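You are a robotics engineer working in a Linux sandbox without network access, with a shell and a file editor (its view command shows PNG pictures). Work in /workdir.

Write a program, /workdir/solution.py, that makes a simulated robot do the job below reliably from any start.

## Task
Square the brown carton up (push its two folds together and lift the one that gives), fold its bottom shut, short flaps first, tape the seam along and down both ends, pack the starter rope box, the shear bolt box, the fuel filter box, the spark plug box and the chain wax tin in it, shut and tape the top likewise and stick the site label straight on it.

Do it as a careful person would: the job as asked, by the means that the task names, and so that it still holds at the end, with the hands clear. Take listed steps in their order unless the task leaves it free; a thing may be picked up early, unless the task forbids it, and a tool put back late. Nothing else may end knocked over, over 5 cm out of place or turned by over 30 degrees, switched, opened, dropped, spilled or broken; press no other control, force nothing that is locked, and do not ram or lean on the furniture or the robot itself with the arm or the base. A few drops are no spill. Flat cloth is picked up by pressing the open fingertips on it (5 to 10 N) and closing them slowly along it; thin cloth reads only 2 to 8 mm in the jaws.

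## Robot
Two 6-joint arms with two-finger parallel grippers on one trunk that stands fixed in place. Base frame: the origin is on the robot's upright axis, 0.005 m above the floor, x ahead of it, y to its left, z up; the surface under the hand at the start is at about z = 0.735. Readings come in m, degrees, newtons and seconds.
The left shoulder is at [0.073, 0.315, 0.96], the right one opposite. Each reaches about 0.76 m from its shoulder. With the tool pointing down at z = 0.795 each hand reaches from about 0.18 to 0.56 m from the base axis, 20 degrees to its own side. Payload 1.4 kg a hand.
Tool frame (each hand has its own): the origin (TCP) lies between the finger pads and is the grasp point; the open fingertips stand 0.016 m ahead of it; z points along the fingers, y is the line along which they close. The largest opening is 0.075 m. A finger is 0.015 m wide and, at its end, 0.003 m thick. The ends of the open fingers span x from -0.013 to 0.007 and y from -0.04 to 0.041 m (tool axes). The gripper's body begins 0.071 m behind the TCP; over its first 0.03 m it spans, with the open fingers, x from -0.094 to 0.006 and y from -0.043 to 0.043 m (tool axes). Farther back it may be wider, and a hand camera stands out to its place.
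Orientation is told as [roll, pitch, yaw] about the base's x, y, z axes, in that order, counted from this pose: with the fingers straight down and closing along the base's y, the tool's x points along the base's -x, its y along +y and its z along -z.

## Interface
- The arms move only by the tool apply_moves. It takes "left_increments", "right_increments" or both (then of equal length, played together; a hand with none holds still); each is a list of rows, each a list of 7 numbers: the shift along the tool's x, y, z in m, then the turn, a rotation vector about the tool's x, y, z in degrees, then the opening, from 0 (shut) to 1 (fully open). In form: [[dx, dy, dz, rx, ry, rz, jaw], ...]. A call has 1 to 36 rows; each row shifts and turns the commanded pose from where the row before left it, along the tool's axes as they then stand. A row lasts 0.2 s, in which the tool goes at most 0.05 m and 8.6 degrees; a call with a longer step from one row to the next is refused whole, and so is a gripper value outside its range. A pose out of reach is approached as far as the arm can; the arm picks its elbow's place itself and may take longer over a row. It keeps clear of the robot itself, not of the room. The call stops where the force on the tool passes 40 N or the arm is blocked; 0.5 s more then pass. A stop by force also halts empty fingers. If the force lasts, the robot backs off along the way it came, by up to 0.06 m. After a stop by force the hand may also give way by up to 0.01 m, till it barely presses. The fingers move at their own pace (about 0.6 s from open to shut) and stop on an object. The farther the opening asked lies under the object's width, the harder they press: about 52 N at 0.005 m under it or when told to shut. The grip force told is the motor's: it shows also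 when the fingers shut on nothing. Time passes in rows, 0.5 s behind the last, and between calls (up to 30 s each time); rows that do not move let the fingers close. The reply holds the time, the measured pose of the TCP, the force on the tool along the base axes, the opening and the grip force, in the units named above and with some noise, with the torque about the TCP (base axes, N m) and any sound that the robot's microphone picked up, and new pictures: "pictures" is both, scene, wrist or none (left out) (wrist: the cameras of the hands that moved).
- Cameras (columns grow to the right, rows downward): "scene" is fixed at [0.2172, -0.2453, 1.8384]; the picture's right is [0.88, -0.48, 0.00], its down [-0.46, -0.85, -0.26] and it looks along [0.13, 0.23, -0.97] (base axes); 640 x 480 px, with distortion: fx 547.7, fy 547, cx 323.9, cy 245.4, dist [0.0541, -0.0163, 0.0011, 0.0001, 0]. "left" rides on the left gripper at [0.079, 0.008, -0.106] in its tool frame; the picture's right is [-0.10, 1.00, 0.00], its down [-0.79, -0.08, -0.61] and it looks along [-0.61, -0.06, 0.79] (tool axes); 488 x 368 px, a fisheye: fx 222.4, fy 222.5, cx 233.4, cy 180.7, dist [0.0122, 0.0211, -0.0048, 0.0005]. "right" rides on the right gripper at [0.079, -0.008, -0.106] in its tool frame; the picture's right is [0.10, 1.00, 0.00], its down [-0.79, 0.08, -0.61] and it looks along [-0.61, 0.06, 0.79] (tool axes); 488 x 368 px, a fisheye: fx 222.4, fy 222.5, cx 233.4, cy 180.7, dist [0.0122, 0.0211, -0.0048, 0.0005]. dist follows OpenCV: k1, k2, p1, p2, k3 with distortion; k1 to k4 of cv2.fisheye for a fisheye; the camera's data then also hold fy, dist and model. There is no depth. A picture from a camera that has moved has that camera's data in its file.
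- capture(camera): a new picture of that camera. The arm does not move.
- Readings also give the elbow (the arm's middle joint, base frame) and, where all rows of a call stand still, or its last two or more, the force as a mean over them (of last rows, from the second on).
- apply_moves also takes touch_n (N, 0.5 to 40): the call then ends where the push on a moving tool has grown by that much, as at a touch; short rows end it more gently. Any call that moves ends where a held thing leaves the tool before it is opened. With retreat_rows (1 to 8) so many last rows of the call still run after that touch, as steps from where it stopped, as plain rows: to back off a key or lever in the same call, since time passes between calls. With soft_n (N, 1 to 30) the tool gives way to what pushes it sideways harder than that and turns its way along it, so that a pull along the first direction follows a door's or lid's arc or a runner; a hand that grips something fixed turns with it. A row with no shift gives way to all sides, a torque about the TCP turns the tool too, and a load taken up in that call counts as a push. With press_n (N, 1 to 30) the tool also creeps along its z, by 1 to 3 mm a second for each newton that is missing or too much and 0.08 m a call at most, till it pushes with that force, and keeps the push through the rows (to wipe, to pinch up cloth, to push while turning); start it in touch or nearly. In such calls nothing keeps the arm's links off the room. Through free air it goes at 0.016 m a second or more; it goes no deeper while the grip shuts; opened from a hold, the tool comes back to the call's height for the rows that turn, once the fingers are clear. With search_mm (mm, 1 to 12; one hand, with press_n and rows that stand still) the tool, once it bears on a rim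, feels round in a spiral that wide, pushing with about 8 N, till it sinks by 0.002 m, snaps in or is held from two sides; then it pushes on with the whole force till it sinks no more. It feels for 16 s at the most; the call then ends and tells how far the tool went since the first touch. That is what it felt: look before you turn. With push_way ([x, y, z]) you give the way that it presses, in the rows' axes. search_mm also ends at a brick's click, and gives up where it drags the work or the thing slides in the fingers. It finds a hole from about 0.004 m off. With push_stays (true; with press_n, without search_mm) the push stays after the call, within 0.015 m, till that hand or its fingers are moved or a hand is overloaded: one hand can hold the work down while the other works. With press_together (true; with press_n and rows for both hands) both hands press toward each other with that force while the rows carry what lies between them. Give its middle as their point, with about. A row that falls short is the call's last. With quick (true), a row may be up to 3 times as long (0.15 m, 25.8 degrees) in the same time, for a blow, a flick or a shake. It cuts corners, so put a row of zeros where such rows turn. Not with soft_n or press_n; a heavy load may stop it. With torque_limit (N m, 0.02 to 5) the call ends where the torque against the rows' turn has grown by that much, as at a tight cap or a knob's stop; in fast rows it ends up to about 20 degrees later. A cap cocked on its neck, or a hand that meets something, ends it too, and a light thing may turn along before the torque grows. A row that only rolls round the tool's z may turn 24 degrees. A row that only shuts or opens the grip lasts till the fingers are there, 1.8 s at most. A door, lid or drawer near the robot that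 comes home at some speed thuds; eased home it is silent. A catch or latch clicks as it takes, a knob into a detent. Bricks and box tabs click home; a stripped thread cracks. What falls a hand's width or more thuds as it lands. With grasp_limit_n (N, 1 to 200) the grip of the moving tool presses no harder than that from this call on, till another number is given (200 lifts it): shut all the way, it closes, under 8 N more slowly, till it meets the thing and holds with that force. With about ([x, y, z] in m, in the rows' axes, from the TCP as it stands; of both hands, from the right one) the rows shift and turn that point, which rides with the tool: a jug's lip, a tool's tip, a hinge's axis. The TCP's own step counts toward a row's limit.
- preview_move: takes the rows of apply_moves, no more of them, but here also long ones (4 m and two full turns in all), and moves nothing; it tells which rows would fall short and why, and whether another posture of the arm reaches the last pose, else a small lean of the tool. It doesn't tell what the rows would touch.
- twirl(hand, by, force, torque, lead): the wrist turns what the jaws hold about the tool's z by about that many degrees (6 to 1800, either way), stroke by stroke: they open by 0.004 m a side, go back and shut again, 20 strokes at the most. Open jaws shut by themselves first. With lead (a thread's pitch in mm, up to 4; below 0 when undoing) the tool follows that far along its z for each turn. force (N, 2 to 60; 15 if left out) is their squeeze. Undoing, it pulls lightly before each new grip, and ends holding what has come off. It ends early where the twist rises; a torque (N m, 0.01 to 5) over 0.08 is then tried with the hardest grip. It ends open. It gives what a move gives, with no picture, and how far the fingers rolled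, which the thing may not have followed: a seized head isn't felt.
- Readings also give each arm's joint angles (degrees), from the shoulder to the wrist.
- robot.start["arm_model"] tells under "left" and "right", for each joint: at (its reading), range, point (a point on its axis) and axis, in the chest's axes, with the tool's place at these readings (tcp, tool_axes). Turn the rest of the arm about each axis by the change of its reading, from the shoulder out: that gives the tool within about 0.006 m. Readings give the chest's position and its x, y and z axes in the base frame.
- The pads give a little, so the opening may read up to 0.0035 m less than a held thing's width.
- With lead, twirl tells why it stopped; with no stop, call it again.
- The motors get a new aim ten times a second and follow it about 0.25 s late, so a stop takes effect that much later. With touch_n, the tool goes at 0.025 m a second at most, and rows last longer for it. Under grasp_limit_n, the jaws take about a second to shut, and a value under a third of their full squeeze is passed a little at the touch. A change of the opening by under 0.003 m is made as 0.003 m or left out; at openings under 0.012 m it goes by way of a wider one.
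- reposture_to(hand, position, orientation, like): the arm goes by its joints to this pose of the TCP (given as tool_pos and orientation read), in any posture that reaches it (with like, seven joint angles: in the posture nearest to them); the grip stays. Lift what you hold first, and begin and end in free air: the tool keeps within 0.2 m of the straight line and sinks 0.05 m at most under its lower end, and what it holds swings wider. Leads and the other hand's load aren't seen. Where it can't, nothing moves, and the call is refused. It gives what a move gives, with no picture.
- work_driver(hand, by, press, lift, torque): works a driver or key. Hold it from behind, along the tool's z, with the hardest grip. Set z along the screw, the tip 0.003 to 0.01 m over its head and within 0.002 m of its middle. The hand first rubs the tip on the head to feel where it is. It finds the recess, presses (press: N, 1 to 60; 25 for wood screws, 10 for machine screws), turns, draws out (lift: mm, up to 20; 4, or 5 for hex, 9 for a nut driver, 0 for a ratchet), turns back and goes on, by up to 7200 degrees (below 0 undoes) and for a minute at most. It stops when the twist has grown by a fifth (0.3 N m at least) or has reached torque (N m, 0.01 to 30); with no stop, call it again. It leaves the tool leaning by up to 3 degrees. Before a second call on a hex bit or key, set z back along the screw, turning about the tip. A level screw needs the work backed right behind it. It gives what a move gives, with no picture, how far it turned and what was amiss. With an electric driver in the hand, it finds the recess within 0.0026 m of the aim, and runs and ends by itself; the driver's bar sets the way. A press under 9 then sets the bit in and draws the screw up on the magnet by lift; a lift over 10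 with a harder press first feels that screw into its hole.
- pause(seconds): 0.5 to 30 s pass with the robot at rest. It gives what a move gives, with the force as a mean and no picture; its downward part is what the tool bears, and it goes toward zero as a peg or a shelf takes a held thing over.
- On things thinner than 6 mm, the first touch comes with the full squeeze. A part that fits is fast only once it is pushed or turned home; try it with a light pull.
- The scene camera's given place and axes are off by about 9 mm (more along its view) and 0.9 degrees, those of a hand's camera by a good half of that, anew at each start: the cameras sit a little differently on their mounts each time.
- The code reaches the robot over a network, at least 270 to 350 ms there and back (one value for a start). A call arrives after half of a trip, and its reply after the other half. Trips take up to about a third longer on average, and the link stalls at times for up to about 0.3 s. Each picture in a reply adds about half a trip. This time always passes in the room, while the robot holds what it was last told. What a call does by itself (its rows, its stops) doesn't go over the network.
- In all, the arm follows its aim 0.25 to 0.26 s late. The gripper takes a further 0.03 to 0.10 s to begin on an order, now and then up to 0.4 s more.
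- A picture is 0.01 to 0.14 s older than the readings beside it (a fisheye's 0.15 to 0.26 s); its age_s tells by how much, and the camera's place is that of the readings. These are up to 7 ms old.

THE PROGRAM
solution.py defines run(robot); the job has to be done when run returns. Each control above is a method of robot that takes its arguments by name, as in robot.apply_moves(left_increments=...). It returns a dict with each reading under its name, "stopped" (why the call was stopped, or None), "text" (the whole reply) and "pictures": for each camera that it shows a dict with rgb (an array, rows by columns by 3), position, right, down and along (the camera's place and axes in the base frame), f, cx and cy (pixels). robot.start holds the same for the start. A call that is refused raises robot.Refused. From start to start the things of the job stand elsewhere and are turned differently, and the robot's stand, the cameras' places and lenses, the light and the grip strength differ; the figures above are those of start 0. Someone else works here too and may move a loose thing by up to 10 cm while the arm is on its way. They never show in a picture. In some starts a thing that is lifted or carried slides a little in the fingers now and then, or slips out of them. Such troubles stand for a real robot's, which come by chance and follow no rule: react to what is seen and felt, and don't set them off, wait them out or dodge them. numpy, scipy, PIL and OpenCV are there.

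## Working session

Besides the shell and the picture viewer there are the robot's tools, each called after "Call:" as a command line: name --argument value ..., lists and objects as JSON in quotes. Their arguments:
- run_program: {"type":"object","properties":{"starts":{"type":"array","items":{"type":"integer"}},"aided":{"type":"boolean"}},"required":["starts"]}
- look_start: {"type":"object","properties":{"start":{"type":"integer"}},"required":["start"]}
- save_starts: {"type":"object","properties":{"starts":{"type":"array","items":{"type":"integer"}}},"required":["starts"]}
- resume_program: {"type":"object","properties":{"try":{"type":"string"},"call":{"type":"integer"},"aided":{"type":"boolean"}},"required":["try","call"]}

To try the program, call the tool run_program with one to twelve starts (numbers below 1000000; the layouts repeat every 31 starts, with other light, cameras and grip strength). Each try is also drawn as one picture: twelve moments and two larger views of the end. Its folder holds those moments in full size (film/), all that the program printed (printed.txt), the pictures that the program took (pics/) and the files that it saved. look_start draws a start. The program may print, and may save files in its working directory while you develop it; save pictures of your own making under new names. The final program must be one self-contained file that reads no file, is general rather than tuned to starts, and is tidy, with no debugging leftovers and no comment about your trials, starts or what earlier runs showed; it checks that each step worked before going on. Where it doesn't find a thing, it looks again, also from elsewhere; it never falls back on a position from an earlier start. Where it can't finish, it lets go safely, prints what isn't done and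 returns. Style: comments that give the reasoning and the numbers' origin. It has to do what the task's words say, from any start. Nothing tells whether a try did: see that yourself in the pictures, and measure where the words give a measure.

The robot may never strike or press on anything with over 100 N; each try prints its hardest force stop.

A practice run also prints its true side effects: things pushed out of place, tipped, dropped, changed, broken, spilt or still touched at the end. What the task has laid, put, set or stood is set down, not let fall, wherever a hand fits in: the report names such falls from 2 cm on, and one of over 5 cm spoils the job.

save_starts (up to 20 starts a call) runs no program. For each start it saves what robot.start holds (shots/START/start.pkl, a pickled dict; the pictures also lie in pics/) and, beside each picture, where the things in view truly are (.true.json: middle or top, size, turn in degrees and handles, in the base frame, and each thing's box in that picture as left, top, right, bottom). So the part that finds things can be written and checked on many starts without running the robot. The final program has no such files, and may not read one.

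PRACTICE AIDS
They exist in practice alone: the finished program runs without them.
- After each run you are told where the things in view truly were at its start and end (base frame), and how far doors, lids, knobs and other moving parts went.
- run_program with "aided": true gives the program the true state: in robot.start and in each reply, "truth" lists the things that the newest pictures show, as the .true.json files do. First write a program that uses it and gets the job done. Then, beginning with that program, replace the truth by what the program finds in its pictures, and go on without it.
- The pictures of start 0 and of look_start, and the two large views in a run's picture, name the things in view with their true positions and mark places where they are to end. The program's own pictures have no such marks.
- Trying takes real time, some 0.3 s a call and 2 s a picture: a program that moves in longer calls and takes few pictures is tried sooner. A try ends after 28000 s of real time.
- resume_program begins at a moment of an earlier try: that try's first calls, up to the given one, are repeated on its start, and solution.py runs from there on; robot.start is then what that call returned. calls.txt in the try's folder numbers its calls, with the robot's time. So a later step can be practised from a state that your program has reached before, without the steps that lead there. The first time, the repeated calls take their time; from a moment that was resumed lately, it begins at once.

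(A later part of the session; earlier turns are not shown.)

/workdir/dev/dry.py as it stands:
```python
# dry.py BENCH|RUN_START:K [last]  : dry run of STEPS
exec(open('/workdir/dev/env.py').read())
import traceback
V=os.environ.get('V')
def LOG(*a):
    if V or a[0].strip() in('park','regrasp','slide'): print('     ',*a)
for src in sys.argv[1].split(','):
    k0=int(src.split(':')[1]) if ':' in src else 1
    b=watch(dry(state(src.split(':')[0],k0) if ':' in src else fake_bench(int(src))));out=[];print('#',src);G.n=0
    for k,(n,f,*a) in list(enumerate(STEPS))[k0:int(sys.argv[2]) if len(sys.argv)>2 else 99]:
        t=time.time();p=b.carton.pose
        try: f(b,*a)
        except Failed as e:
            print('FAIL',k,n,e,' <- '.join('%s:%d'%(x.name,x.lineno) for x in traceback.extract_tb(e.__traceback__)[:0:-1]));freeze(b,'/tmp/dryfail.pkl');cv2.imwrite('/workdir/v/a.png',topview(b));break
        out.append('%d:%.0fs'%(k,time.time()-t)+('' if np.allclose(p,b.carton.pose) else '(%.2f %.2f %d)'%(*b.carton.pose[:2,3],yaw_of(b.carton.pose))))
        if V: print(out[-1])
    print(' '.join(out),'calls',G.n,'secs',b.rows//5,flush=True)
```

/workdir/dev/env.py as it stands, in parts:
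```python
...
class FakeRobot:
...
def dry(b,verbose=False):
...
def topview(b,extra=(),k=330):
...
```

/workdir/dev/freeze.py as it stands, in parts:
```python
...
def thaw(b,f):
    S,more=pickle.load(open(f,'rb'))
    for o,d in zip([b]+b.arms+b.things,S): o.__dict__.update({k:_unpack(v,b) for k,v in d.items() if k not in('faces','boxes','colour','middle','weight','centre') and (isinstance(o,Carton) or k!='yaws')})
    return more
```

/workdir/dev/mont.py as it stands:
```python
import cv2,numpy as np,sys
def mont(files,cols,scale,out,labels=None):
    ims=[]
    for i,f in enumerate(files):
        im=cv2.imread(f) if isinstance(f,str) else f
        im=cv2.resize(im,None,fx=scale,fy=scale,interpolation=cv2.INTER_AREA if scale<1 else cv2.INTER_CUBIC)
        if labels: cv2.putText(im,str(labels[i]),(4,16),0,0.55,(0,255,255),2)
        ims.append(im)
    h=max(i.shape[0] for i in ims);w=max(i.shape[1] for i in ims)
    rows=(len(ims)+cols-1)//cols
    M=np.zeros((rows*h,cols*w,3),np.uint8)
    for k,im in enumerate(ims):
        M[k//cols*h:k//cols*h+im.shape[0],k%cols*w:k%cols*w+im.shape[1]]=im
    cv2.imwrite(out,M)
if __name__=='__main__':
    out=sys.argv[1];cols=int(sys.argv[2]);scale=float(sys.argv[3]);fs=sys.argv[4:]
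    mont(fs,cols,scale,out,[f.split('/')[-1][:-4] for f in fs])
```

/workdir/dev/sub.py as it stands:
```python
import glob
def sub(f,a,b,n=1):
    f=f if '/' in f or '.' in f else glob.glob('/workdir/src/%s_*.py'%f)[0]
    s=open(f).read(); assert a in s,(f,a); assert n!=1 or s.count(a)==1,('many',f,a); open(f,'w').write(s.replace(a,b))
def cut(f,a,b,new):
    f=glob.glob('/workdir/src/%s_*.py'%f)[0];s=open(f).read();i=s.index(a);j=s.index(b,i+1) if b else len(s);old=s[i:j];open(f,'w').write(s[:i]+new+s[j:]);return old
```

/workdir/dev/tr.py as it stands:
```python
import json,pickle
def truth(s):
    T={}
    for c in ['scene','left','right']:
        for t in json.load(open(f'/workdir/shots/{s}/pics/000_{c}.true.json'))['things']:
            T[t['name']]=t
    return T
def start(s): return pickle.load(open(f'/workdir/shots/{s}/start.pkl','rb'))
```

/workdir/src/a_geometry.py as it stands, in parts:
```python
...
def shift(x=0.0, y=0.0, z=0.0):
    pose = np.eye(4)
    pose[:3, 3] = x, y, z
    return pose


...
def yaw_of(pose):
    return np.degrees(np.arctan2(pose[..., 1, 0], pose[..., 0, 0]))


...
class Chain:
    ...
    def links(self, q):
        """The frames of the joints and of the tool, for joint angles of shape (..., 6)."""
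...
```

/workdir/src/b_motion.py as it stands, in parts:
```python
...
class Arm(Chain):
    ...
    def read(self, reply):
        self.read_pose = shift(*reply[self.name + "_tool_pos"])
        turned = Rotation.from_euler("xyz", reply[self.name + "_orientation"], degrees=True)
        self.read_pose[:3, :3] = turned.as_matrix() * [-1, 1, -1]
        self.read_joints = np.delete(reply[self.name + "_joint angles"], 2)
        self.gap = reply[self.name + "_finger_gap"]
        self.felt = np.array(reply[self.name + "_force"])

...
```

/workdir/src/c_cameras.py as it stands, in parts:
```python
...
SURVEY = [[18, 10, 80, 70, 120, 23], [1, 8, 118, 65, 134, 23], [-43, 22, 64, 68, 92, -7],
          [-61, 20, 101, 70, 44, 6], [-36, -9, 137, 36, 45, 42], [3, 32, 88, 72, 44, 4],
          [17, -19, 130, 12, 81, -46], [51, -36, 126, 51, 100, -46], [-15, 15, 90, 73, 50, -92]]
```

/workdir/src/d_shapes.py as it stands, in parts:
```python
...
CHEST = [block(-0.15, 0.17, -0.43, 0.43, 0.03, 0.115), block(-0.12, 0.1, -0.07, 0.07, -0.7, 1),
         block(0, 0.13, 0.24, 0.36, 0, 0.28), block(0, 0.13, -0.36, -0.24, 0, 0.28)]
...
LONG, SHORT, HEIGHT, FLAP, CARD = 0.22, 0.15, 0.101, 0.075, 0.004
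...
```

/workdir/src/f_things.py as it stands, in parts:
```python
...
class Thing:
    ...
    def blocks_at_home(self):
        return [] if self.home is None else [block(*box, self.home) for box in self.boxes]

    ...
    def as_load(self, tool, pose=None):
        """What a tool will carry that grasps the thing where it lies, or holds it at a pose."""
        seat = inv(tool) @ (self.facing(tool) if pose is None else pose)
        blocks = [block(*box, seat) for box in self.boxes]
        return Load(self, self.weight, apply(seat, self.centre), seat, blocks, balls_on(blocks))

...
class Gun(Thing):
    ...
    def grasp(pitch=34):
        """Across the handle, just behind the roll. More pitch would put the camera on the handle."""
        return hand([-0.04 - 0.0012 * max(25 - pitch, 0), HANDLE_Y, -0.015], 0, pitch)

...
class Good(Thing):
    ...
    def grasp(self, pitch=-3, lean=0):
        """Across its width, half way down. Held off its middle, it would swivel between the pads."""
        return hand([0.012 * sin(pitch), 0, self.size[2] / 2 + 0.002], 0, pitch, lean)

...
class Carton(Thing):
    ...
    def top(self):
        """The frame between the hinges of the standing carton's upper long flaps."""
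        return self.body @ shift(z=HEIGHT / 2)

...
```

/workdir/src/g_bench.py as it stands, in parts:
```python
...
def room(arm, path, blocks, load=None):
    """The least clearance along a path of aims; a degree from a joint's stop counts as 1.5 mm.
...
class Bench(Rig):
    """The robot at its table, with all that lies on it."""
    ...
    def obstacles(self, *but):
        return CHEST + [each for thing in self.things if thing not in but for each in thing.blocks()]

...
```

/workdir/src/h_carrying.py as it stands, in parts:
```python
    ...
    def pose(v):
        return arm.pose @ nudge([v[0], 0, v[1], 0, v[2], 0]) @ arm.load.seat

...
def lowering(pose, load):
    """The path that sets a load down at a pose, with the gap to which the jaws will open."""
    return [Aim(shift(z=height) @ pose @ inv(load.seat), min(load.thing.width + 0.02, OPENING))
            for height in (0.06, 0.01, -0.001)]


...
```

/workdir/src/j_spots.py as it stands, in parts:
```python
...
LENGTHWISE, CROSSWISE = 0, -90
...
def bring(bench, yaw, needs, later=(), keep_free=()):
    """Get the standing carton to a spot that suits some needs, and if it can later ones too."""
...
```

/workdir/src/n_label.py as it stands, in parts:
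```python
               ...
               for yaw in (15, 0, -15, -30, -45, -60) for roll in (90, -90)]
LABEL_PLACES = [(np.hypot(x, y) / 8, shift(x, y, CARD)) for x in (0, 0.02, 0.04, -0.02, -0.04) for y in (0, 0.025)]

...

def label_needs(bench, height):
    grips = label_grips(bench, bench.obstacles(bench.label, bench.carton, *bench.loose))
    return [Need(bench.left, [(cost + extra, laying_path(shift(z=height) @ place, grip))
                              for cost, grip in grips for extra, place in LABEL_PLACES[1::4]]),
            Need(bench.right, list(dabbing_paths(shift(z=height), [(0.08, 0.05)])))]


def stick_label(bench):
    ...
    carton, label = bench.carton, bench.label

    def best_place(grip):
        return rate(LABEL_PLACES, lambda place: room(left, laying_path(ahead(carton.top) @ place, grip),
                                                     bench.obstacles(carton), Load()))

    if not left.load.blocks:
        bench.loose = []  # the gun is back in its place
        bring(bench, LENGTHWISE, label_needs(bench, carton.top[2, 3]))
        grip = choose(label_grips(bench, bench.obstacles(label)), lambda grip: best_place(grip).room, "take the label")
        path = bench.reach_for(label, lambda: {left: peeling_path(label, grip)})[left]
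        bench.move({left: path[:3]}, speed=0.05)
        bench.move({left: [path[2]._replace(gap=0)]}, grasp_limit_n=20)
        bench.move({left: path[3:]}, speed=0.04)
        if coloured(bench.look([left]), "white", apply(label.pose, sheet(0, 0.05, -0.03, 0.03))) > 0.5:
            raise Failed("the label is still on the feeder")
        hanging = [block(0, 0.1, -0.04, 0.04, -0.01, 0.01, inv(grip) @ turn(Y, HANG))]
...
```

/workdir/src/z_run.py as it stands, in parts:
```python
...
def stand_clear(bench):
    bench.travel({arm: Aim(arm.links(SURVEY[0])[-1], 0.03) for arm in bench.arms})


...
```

View /workdir/v/a.png

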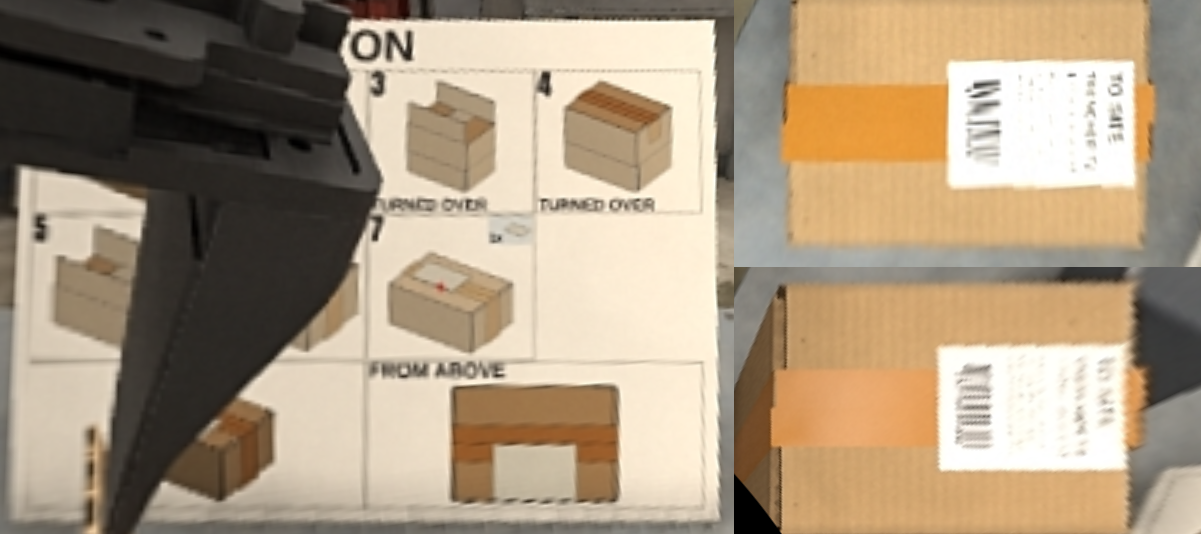

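```bash
cd /workdir; cat > /tmp/e.py <<'E'
exec(open('/workdir/dev/sub.py').read())
cut('n','LABEL_PLACES = ','\n','''# The leaflet shows it in the middle of a long flap; out of reach, another place on the top will do.
LABEL_PLACES = [(np.hypot(x, y) / 8, shift(x, 0.03 - y, CARD)) for x in (0, 0.04, -0.04, 0.02, -0.02) for y in (0, 0.03)]''')
sub('n','def label_needs(bench, height):','def label_needs(bench, height, places=LABEL_PLACES[:1]):')
sub('n','in LABEL_PLACES[1::4]','in places')
sub('n','bring(bench, LENGTHWISE, label_needs(bench, carton.top[2, 3]))','bring(bench, LENGTHWISE, label_needs(bench, carton.top[2, 3], LABEL_PLACES[:6:2]))')
sub('z','arm.links(SURVEY[0])','arm.links(SURVEY[2])')
E
python3 /tmp/e.py
cat > dev/dall.sh <<'E'
# dry-run benches (args; default all) in 2 processes -> /tmp/dry/N.txt
mkdir -p /tmp/dry; export OMP_NUM_THREADS=1 OPENBLAS_NUM_THREADS=1
echo ${@:-$(seq 0 30)} | tr ' ' '\n' | xargs -P 2 -I{} sh -c 'python3 /workdir/dev/dry.py {} > /tmp/dry/{}.txt 2>&1'
for n in ${@:-$(seq 0 30)}; do echo "$n: $(grep -E 'park|regrasp' /tmp/dry/$n.txt | awk '{printf "%s:%s ",substr($1,1,1),$3}') $(grep -c apart /tmp/dry/$n.txt | sed 's/^0$//') $(grep -o 'calls.*' /tmp/dry/$n.txt) $(grep -oE '[0-9]+:[2-9][0-9]s|[0-9]+:[0-9]{3}s' /tmp/dry/$n.txt | tr '\n' ' ') $(grep -E 'FAIL|Error' /tmp/dry/$n.txt | cut -c1-170)"; done
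E
sh dev/dall.sh
```

```text
Still running in the background as job /tmp/bash_jobs.1000/42bdecf71622 (pid 15639).
```

```bash
cat /tmp/bash_jobs.1000/42bdecf71622/stdout | sed 's/  */ /g'
```

```text
0: p:rope p:gun calls 216 secs 825 
1: p:rope r:filter calls 114 secs 426 FAIL 10 pack the fuel filter box there is no room to take the fuel filter box needed:44 <- <lambda>:54 <- reach_for:254 <- take:53 <- put:131 <- take_for:145 <- pack:49 <
2: p:filter p:gun calls 223 secs 849 
3: p:gun p:filter calls 219 secs 846 2:43s 
4: p:gun 1 calls 204 secs 798 
5: p:plug p:gun r:rope r:filter r:wax 1 calls 241 secs 896 
6: p:filter p:plug 1 calls 212 secs 826 2:43s 
7: p:filter p:plug r:rope calls 219 secs 829 
8: p:gun p:plug calls 211 secs 812 
9: p:gun p:plug r:rope calls 99 secs 370 2:48s FAIL 8 pack the starter rope box there is no room to take the starter rope box needed:44 <- <lambda>:54 <- reach_for:254 <- take:53 <- put:131 <- take_for:145 <- pack:49 
10: p:filter p:gun calls 189 secs 702 FAIL 16 put the tape gun back there is no room to put the tape gun down needed:44 <- put:133 <- lay_gun_down:144
11: p:filter p:plug r:wax 1 calls 217 secs 825 
12: p:filter p:plug calls 212 secs 818 
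13: p:rope p:plug r:bolt r:filter calls 233 secs 858 
14: p:plug p:gun p:gun r:filter 1 calls 244 secs 900 
15: p:filter p:plug calls 211 secs 810 
16: p:filter p:gun r:rope p:plug calls 236 secs 880 
17: p:filter p:gun r:wax 1 calls 220 secs 842 
18: p:gun r:bolt p:filter p:plug calls 234 secs 865 
19: p:filter p:gun calls 209 secs 805 
20: p:filter calls 212 secs 827 
21: p:plug r:bolt calls 212 secs 813 
22: p:filter p:gun 1 calls 212 secs 820 
23: p:plug p:gun calls 212 secs 808 
24: p:filter p:gun r:rope p:plug r:wax 1 calls 244 secs 891 
25: p:gun r:filter calls 212 secs 805 
26: p:plug p:gun p:rope r:wax calls 228 secs 862 2:23s 
27: p:gun p:plug calls 222 secs 848 2:33s 
28: p:gun calls 207 secs 818 
29: p:filter p:plug calls 214 secs 828 2:56s 
30: p:filter calls 206 secs 813 
```

```bash
cd /workdir; grep -h apart /tmp/dry/*.txt; for n in 1 9 10; do python3 dev/dry.py $n >/dev/null; cp /tmp/dryfail.pkl /tmp/df$n.pkl; done; cat > /tmp/t.py <<'E'
exec(open('/workdir/dev/env.py').read())
ims=[]
for n in (1,9,10):
    b=Bench(FakeRobot(0));thaw(b,'/tmp/df%d.pkl'%n);ims.append(topview(b,b.gun.blocks_at_home(),320))
    print(n,[(t.name[:6],t.pose[:2,3],int(yaw_of(t.pose))) for t in b.things if t.pose is not None])
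g=b.gun;print(g.home[:2,3],yaw_of(g.home))
for p in (34,28,20,10,0):
    ld=g.as_load(g.grasp(p),np.eye(4));P=lowering(g.home,ld);print(p,[round(room(g.arm,P,bl,ld),3) for bl in ([],CHEST,b.obstacles(g))])
mont(ims,3,1,'/workdir/v/a.png',['']*3)
E
python3 /tmp/t.py
```

```text
   arms apart [ 7  4 34 28]
   arms apart [12  5 60 46]
   arms apart [ 7  4 34 28]
   arms apart [ 7  4 34 28]
   arms apart [12  5 60 46]
   arms apart [ 7  4 34 28]
   arms apart [ 7  4 34 28]
   arms apart [12  5 60 40]
1 [('leafle', array([ 0.801, -0.037]), 20), ('carton', array([0.4  , 0.075]), -83), ('tape g', array([ 0.617, -0.26 ]), 16), ('label', array([0.581, 0.305]), 2), ('fuel f', array([0.689, 0.197]), -79), ('spark ', array([0.552, 0.461]), 71), ('chain ', array([ 0.535, -0.483]), -80)]
9 [('leafle', array([ 0.685, -0.214]), -9), ('carton', array([0.36 , 0.025]), -96), ('tape g', array([ 0.486, -0.388]), -12), ('label', array([0.642, 0.148]), -5), ('starte', array([0.667, 0.333]), -86), ('shear ', array([0.435, 0.279]), -81), ('fuel f', array([0.534, 0.159]), 98), ('spark ', array([0.497, 0.346]), -28), ('chain ', array([ 0.571, -0.555]), 37)]
10 [('leafle', array([ 0.63 , -0.087]), -12), ('carton', array([ 0.44 , -0.025]), -161), ('label', array([0.569, 0.213]), -11)]
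[ 0.355 -0.331] -5.631844043291687
34 [np.float64(0.018), np.float64(-0.026), np.float64(-0.026)]
28 [np.float64(0.027), np.float64(-0.019), np.float64(-0.019)]
20 [np.float64(0.038), np.float64(-0.013), np.float64(-0.013)]
10 [np.float64(0.05), np.float64(-0.004), np.float64(-0.004)]
0 [np.float64(0.062), np.float64(0.015), np.float64(0.015)]
```

View /workdir/v/a.png

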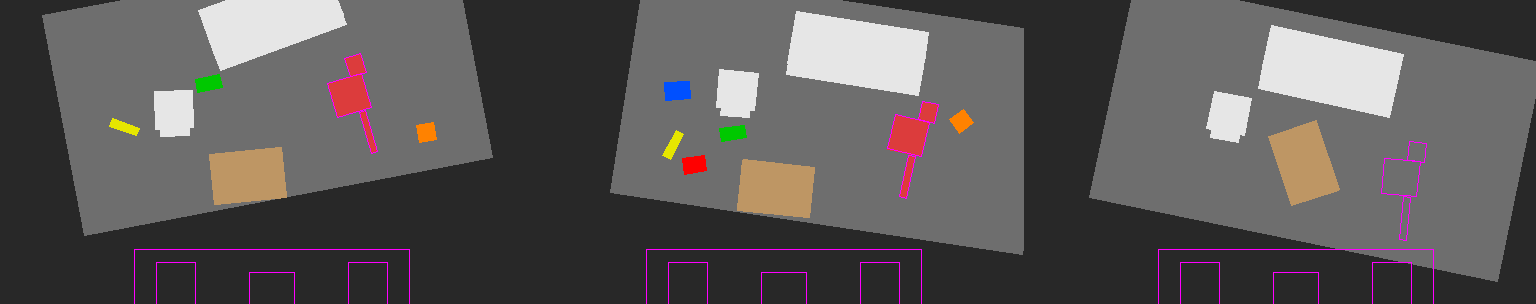

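```bash
cd /workdir && wc -l src/*.py && cat src/a_*.py src/b_*.py
```

```text
   169 src/a_geometry.py
   197 src/b_motion.py
   173 src/c_cameras.py
   175 src/d_shapes.py
   199 src/e_sight.py
   217 src/f_things.py
   312 src/g_bench.py
   146 src/h_carrying.py
   169 src/i_squaring.py
   272 src/j_spots.py
    99 src/k_flaps.py
   147 src/l_taping.py
    57 src/m_packing.py
    93 src/n_label.py
    63 src/z_run.py
  2488 total
"""Square up a carton, fold and tape its bottom, pack it, fold and tape its top, label it.

Lengths are in metres, angles in degrees, forces in newtons; a pose is a 4 x 4 matrix. Places are
told in the table frame: the base frame, raised so that the table's top is at z = 0.
"""
import contextlib
import copy
import itertools
from collections import namedtuple

import cv2
import numpy as np
from scipy.linalg import block_diag
from scipy.sparse import coo_matrix
from scipy.sparse.csgraph import connected_components, dijkstra
from scipy.spatial.transform import Rotation


class Failed(Exception):
    """A step did not do what it should."""


# ---------------------------------------------------------------- geometry

X, Y, Z = np.eye(3)
inv = np.linalg.inv


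def cos(degrees):
    return np.cos(np.radians(degrees))


def sin(degrees):
    return np.sin(np.radians(degrees))


def norm(v):
    return np.linalg.norm(v, axis=-1)


def unit(v):
    return v / np.maximum(norm(v), 1e-12)[..., None]


def wrap(degrees, period=360):
    return (degrees + period / 2) % period - period / 2


def shift(x=0.0, y=0.0, z=0.0):
    pose = np.eye(4)
    pose[:3, 3] = x, y, z
    return pose


def turn(axis, degrees):
    """A turn about X, Y or Z; an array of angles gives an array of poses."""
    i, j = (np.argmax(axis) + [1, 2]) % 3
    pose = np.zeros(np.shape(degrees) + (4, 4)) + np.eye(4)
    pose[..., i, i] = pose[..., j, j] = cos(degrees)
    pose[..., j, i] = sin(degrees)
    pose[..., i, j] = -pose[..., j, i]
    return pose


def nudge(change):
    """The pose for a shift and a rotation vector, six numbers in all."""
    pose = shift(*change[:3])
    pose[:3, :3] = Rotation.from_rotvec(change[3:6], degrees=True).as_matrix()
    return pose


def change_of(a, b):
    """The six numbers for which a @ nudge(...) is b."""
    step = inv(a) @ b
    return np.r_[step[:3, 3], Rotation.from_matrix(step[:3, :3]).as_rotvec(degrees=True)]


def between(a, b, share):
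    return a @ nudge(change_of(a, b) * share)


def placed(x, y, z, yaw):
    return shift(x, y, z) @ turn(Z, yaw)


def yaw_of(pose):
    return np.degrees(np.arctan2(pose[..., 1, 0], pose[..., 0, 0]))


def upright(pose):
    """The pose on the table under one that is nearly level."""
    return placed(*pose[:2, 3], 0, yaw_of(pose))


def apply(pose, points):
    return np.asarray(points, float) @ pose[:3, :3].T + pose[:3, 3]


# ---------------------------------------------------------------- the arms' kinematics

# Sizes and ranges are those of robot.start["arm_model"]. Its third joint never moves and is left
# out; the forearm is cranked against the elbow's reading.
SIDES = {"left": 1, "right": -1}
UPPER_ARM, FOREARM, WRIST_LINK, CRANK = 0.264, 0.2522, 0.0738, 13.76
WRIST_TO_TCP = np.array([0.044, 0.0, 0.1664])
JOINT_LOW = np.array([-148, -88, 2, -88, 2, -118])
JOINT_HIGH = np.array([173, 118, 175, 88, 178, 118])
TIP = 0.016  # the fingertips stand this far ahead of the TCP
OPENING = 0.075


class Chain:
    """The six moving joints of the arm on one side."""

    def __init__(self, side, table_height=0.0):
        self.side = side
        self.axes = np.array([-side * Z, Y, Y, Y, -side * X, -side * Z])
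        self.shoulder = shift(0.06, 0.3 * side, 0.96 - table_height)

    def links(self, q):
        """The frames of the joints and of the tool, for joint angles of shape (..., 6)."""
        q = np.moveaxis(np.asarray(q, float), -1, 0)
        steps = [self.shoulder @ turn(Z, -self.side * q[0]),
                 shift(0.02) @ turn(Y, q[1]),
                 shift(z=UPPER_ARM) @ turn(Y, q[2] - CRANK),
                 shift(z=FOREARM) @ turn(Y, q[3] + CRANK),
                 shift(z=WRIST_LINK) @ turn(X, -self.side * (q[4] - 90)),
                 turn(Z, -self.side * q[5]),
                 shift(*WRIST_TO_TCP)]
        return np.stack(list(itertools.accumulate(steps, np.matmul)), -3)

    def joints_for(self, tool):
        """Joint angles for tool poses, and their margin: degrees to a stop or mm to full stretch."""
        tool = inv(self.shoulder) @ tool
        wrist = tool[..., :3, 3] - tool[..., :3, :3] @ WRIST_TO_TCP
        swing = np.degrees(np.arctan2(wrist[..., 1], wrist[..., 0]))
        local = turn(Z, -swing) @ tool
        slope = np.degrees(np.arctan2(local[..., 0, 2], local[..., 2, 2])) % 360
        bend = np.degrees(np.arcsin(np.clip(-local[..., 1, 2], -1, 1)))
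        roll = np.degrees(np.arctan2(local[..., 1, 0], local[..., 1, 1]))
        out = norm(wrist[..., :2]) - 0.02 - WRIST_LINK * sin(slope)
        up = wrist[..., 2] - WRIST_LINK * cos(slope)
        span = np.hypot(out, up)
        elbow = (span ** 2 - UPPER_ARM ** 2 - FOREARM ** 2) / (2 * UPPER_ARM * FOREARM)
        elbow = np.degrees(np.arccos(np.clip(elbow, -1, 1)))
        lift = np.degrees(np.arctan2(out, up)
                          - np.arctan2(FOREARM * sin(elbow), UPPER_ARM + FOREARM * cos(elbow)))
        q = np.stack([-self.side * swing, lift, elbow + CRANK, slope - lift - elbow - CRANK,
                      90 - self.side * bend, -self.side * roll], -1)
        margin = np.minimum(q - JOINT_LOW, JOINT_HIGH - q).min(-1)
        return q, np.minimum(margin, (UPPER_ARM + FOREARM - span) * 1000)

    def torques(self, frames, point, force):
        """The joint torques that a force at a point gives."""
        axes = (frames[..., :6, :3, :3] @ self.axes[..., None])[..., 0]
        return (axes * np.cross(point - frames[..., :6, :3, 3], force)).sum(-1)

    def own_weight(self, frames):
        """Joint torques from the links' weights (estimated from their sizes), at their middles."""
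        ends = frames[:, :3, 3]
        middles = np.vstack([(ends[1:5] + ends[2:6]) / 2, apply(frames[5], [0.015, 0, 0.075])])
        weights = np.array([12.7, 9.8, 4.4, 3.9, 6.9])
        return np.tril(self.torques(frames, middles[:, None], -weights[:, None, None] * Z), 1).sum(0)


def hand(point, yaw=0.0, pitch=0.0, lean=0.0):
    """The tool pose with the fingertips at a point. From straight down, the fingers are swung to
    the left by lean, forward by pitch, and the whole is turned about the upright by yaw."""
    return placed(*point, yaw) @ turn(Y, -pitch) @ turn(X, lean) @ turn(Y, 180) @ shift(z=-TIP)


# ---------------------------------------------------------------- moving the arms

# The joints give like springs (degrees per N m, from 80 and 10 N m per radian), and friction makes
# them trail their command by TRAIL. Unseen by the motors, the links bend by a further 7 % of that
# give and the gears have a little play. All this is fed forward, so that a hand gets to where it
# is sent and pushes there with the force that is asked.
GIVE = np.degrees(1 / np.array([80, 80, 80, 10, 10, 10]))
TRAIL = np.array([0.2, 0.68, 0.6, 0.46, 0.41, 0.37])
BEND, PLAY = 0.07 * GIVE, 0.12
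SWEEP = np.array([1.7, 1.7, 1.4, 1, 1, 1])  # how far a degree of each joint moves the hand
NO_FORCE = np.zeros(3)
FINGERTIP = TIP * Z

# Where a hand is to go: the tool's pose, the jaws' gap (None keeps it), the force that it is to
# exert there and the point of the tool frame that exerts it.
Aim = namedtuple("Aim", "pose gap force at", defaults=(None, NO_FORCE, FINGERTIP))
# What a hand carries: its weight, and its centre of mass, pose and shape in the tool frame.
Load = namedtuple("Load", "thing weight centre seat blocks balls",
                  defaults=(None, 0.0, FINGERTIP, None, (), np.zeros((0, 4))))


class Arm(Chain):
    """One arm: what it was last told, what it reads, and how its readings are off."""

    def __init__(self, name, reply):
        super().__init__(SIDES[name], 0.74)  # good to a centimetre; the survey measures it
        self.name = name
        self.zero_error = np.zeros(6)
        self.heading = np.zeros(6)  # the way each joint last went, from -1 to 1
        self.load = Load()
        self.read(reply)
        self.command = self.read_pose
        self.mount = inv(self.read_pose) @ camera_pose(reply["pictures"][name])
        self.aim = Aim(self.links(self.read_joints)[-1], OPENING)
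        self.grey = None  # the table's colour in this hand's camera
        self.motor_aim = self.read_joints

    def read(self, reply):
        self.read_pose = shift(*reply[self.name + "_tool_pos"])
        turned = Rotation.from_euler("xyz", reply[self.name + "_orientation"], degrees=True)
        self.read_pose[:3, :3] = turned.as_matrix() * [-1, 1, -1]
        self.read_joints = np.delete(reply[self.name + "_joint angles"], 2)
        self.gap = reply[self.name + "_finger_gap"]
        self.felt = np.array(reply[self.name + "_force"])

    def strain(self, q, aim):
        """The joint torques from load and push, and the joints' unread bending with them."""
        frames = self.links(q)
        outer = (self.torques(frames, apply(frames[-1], aim.at), -aim.force)
                 + self.torques(frames, apply(frames[-1], self.load.centre),
                           -self.load.weight * Z))
        total = outer + self.own_weight(frames)
        # The play is taken up the way the torque goes; an unloaded link lags behind its motor.
        return outer, BEND * total + PLAY * np.tanh(total * GIVE * 9 - self.heading * 2)

    @property
    def joints(self):
        q = self.read_joints + self.zero_error
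        return q + self.strain(q, self.aim)[1]

    @property
    def pose(self):
        return self.links(self.joints)[-1]

    @property
    def tip(self):
        return apply(self.pose, FINGERTIP)

    @property
    def miss(self):
        """How far the point that it works with is from its aim."""
        return apply(self.pose, self.aim.at) - apply(self.aim.pose, self.aim.at)

    def command_for(self, aim):
        q, margin = self.joints_for(aim.pose)
        if margin < -4:  # more than any zero error could make up for
            raise Failed(f"the {self.name} hand cannot reach that far")
        outer, bent = self.strain(q, aim)
        q = q - self.zero_error - GIVE * outer
        self.heading = np.clip(self.heading + (q - self.motor_aim) / 0.12, -1, 1)
        self.motor_aim = q
        # The elbow is kept a little bent: stretched, it could go over to the other side.
        q = np.clip(q - bent + TRAIL * self.heading, JOINT_LOW + [1, 1, 18, 1, 1, 1], JOINT_HIGH - 1)
        return Chain(self.side).links(q)[-1]

    def increment(self, command, gap):
        row = [*change_of(self.command, command).tolist(), float(gap / OPENING)]
        self.command, self.aim = command, self.aim._replace(gap=gap)
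        return row


def blend(a, b, share):
    """An aim part of the way from a to b; b's point of action goes along a straight line."""
    at = shift(*b.at)
    return Aim(between(a.pose @ at, b.pose @ at, share) @ inv(at), a.gap if b.gap is None else b.gap,
               a.force + (b.force - a.force) * share, b.at)


def rows_needed(a, b, step, swing):
    change = change_of(a, b)
    return int(max(norm(change[:3]) / step, norm(change[3:]) / swing) + 0.999)


def in_step(paths, speed, rest):
    """Each arm's aims along its path, in rows of 0.2 s; a turn counts as a shift 0.2 m from its
    axis, and a force builds up by 2 N a row at most."""
    ways = {arm: [arm.aim] for arm in paths}
    for k in range(max(map(len, paths.values())) + rest):
        legs = [(ways[arm][-1], path[min(k, len(path) - 1)]) for arm, path in paths.items()]
        count = max(max(rows_needed(a.pose, b.pose, 0.2 * speed, np.degrees(speed)),
                        int(norm(b.force - a.force) / 2), 1) for a, b in legs)
        for way, (a, b) in zip(ways.values(), legs):
            way += [blend(a, b, (n + 1) / count) for n in range(count)]
    return {arm: way[1:] for arm, way in ways.items()}


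def within_limits(rows):
    """Rows of (command, gap) for each arm, with those cut up that are longer than the robot takes."""
    short, last = [], {arm: (arm.command, None) for arm in rows[0]}
    for row in rows:
        parts = max(1, *(rows_needed(last[arm][0], row[arm][0], 0.049, 8.5) for arm in row))
        short += [{arm: (between(last[arm][0], command, (n + 1) / parts), gap)
                   for arm, (command, gap) in row.items()} for n in range(parts)]
        last = row
    return short


def eased(routes):
    """Joint angles, row by row, along lines from each arm's aim through its route."""
    routes = {arm: np.array([arm.joints_for(arm.aim.pose)[0], *route]) for arm, route in routes.items()}
    along = {arm: np.r_[0, np.cumsum(norm(np.diff(route, axis=0) * SWEEP))]
             for arm, route in routes.items()}
    count = int(max(way[-1] for way in along.values()) / 9) + 4
    shares = np.cumsum(np.minimum(np.minimum(np.arange(count) + 1, count - np.arange(count)), 4))
    return {arm: np.transpose([np.interp(shares / shares[-1] * along[arm][-1], along[arm], column)
                               for column in route.T]) for arm, route in routes.items()}


class Rig:
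    """The robot with both its arms."""

    def __init__(self, robot):
        self.robot = robot
        self.left, self.right = self.arms = [Arm(name, robot.start) for name in SIDES]

    def call(self, control, **arguments):
        try:
            reply = getattr(self.robot, control)(**arguments)
        except self.robot.Refused as refusal:
            raise Failed(f"{control} was refused: {refusal}") from refusal
        for arm in self.arms:
            arm.read(reply)
        return reply

    def move(self, paths, speed=0.12, rest=0, **options):
        """Take arms through their lists of aims, in step with each other, and then stand still
        for some rows. Returns the last reply, with all that was heard on the way."""
        ways, heard = in_step(paths, speed, rest), ""
        rows = within_limits([{arm: (arm.command_for(aim), aim.gap) for arm, aim in zip(ways, aims)}
                              for aims in zip(*ways.values())])
        for first in range(0, len(rows), 36):
            part = {arm.name + "_increments": [arm.increment(*row[arm]) for row in rows[first:first + 36]]
                    for arm in paths}
            reply = self.call("apply_moves", **part, **options)
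            heard += str(reply.get("heard") or "")
            if reply["stopped"] or any("out of reach" in key for key in reply):
                self.lose_track(paths)
                raise Failed(f"a move ended early ({reply['stopped'] or 'out of reach'})")
        for arm, way in ways.items():
            arm.aim = way[-1]
        return dict(reply, heard=heard)

    def lose_track(self, arms):
        """After a broken-off call the command is unknown; going to the pose as read sets it."""
        for arm in arms:
            pose = arm.command = arm.read_pose
            angles = Rotation.from_matrix(pose[:3, :3] * [-1, 1, -1]).as_euler("xyz", degrees=True)
            try:
                self.call("reposture_to", hand=arm.name, position=pose[:3, 3].tolist(),
                          orientation=angles.tolist())
            except Failed:
                pass  # a stop by force has itself put the command there
            arm.aim = Aim(arm.pose, arm.aim.gap)

    def swing(self, ways, gap=None):
        """Take arms through joint angles, one set of them a row."""
        return self.move({arm: [Aim(pose, gap) for pose in arm.links(way)[:, -1]]
                          for arm, way in ways.items()}, speed=0.5)

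    def look(self, arms=None):
        """New views from the hands' cameras. A picture is up to 0.26 s old and the arm trails by
        as much again, so the arms first stand still."""
        arms = arms or self.arms
        reply = self.move({arm: [arm.aim] for arm in arms}, pictures="wrist")
        return [View(reply["pictures"][arm.name], arm, self.arms) for arm in arms]
```

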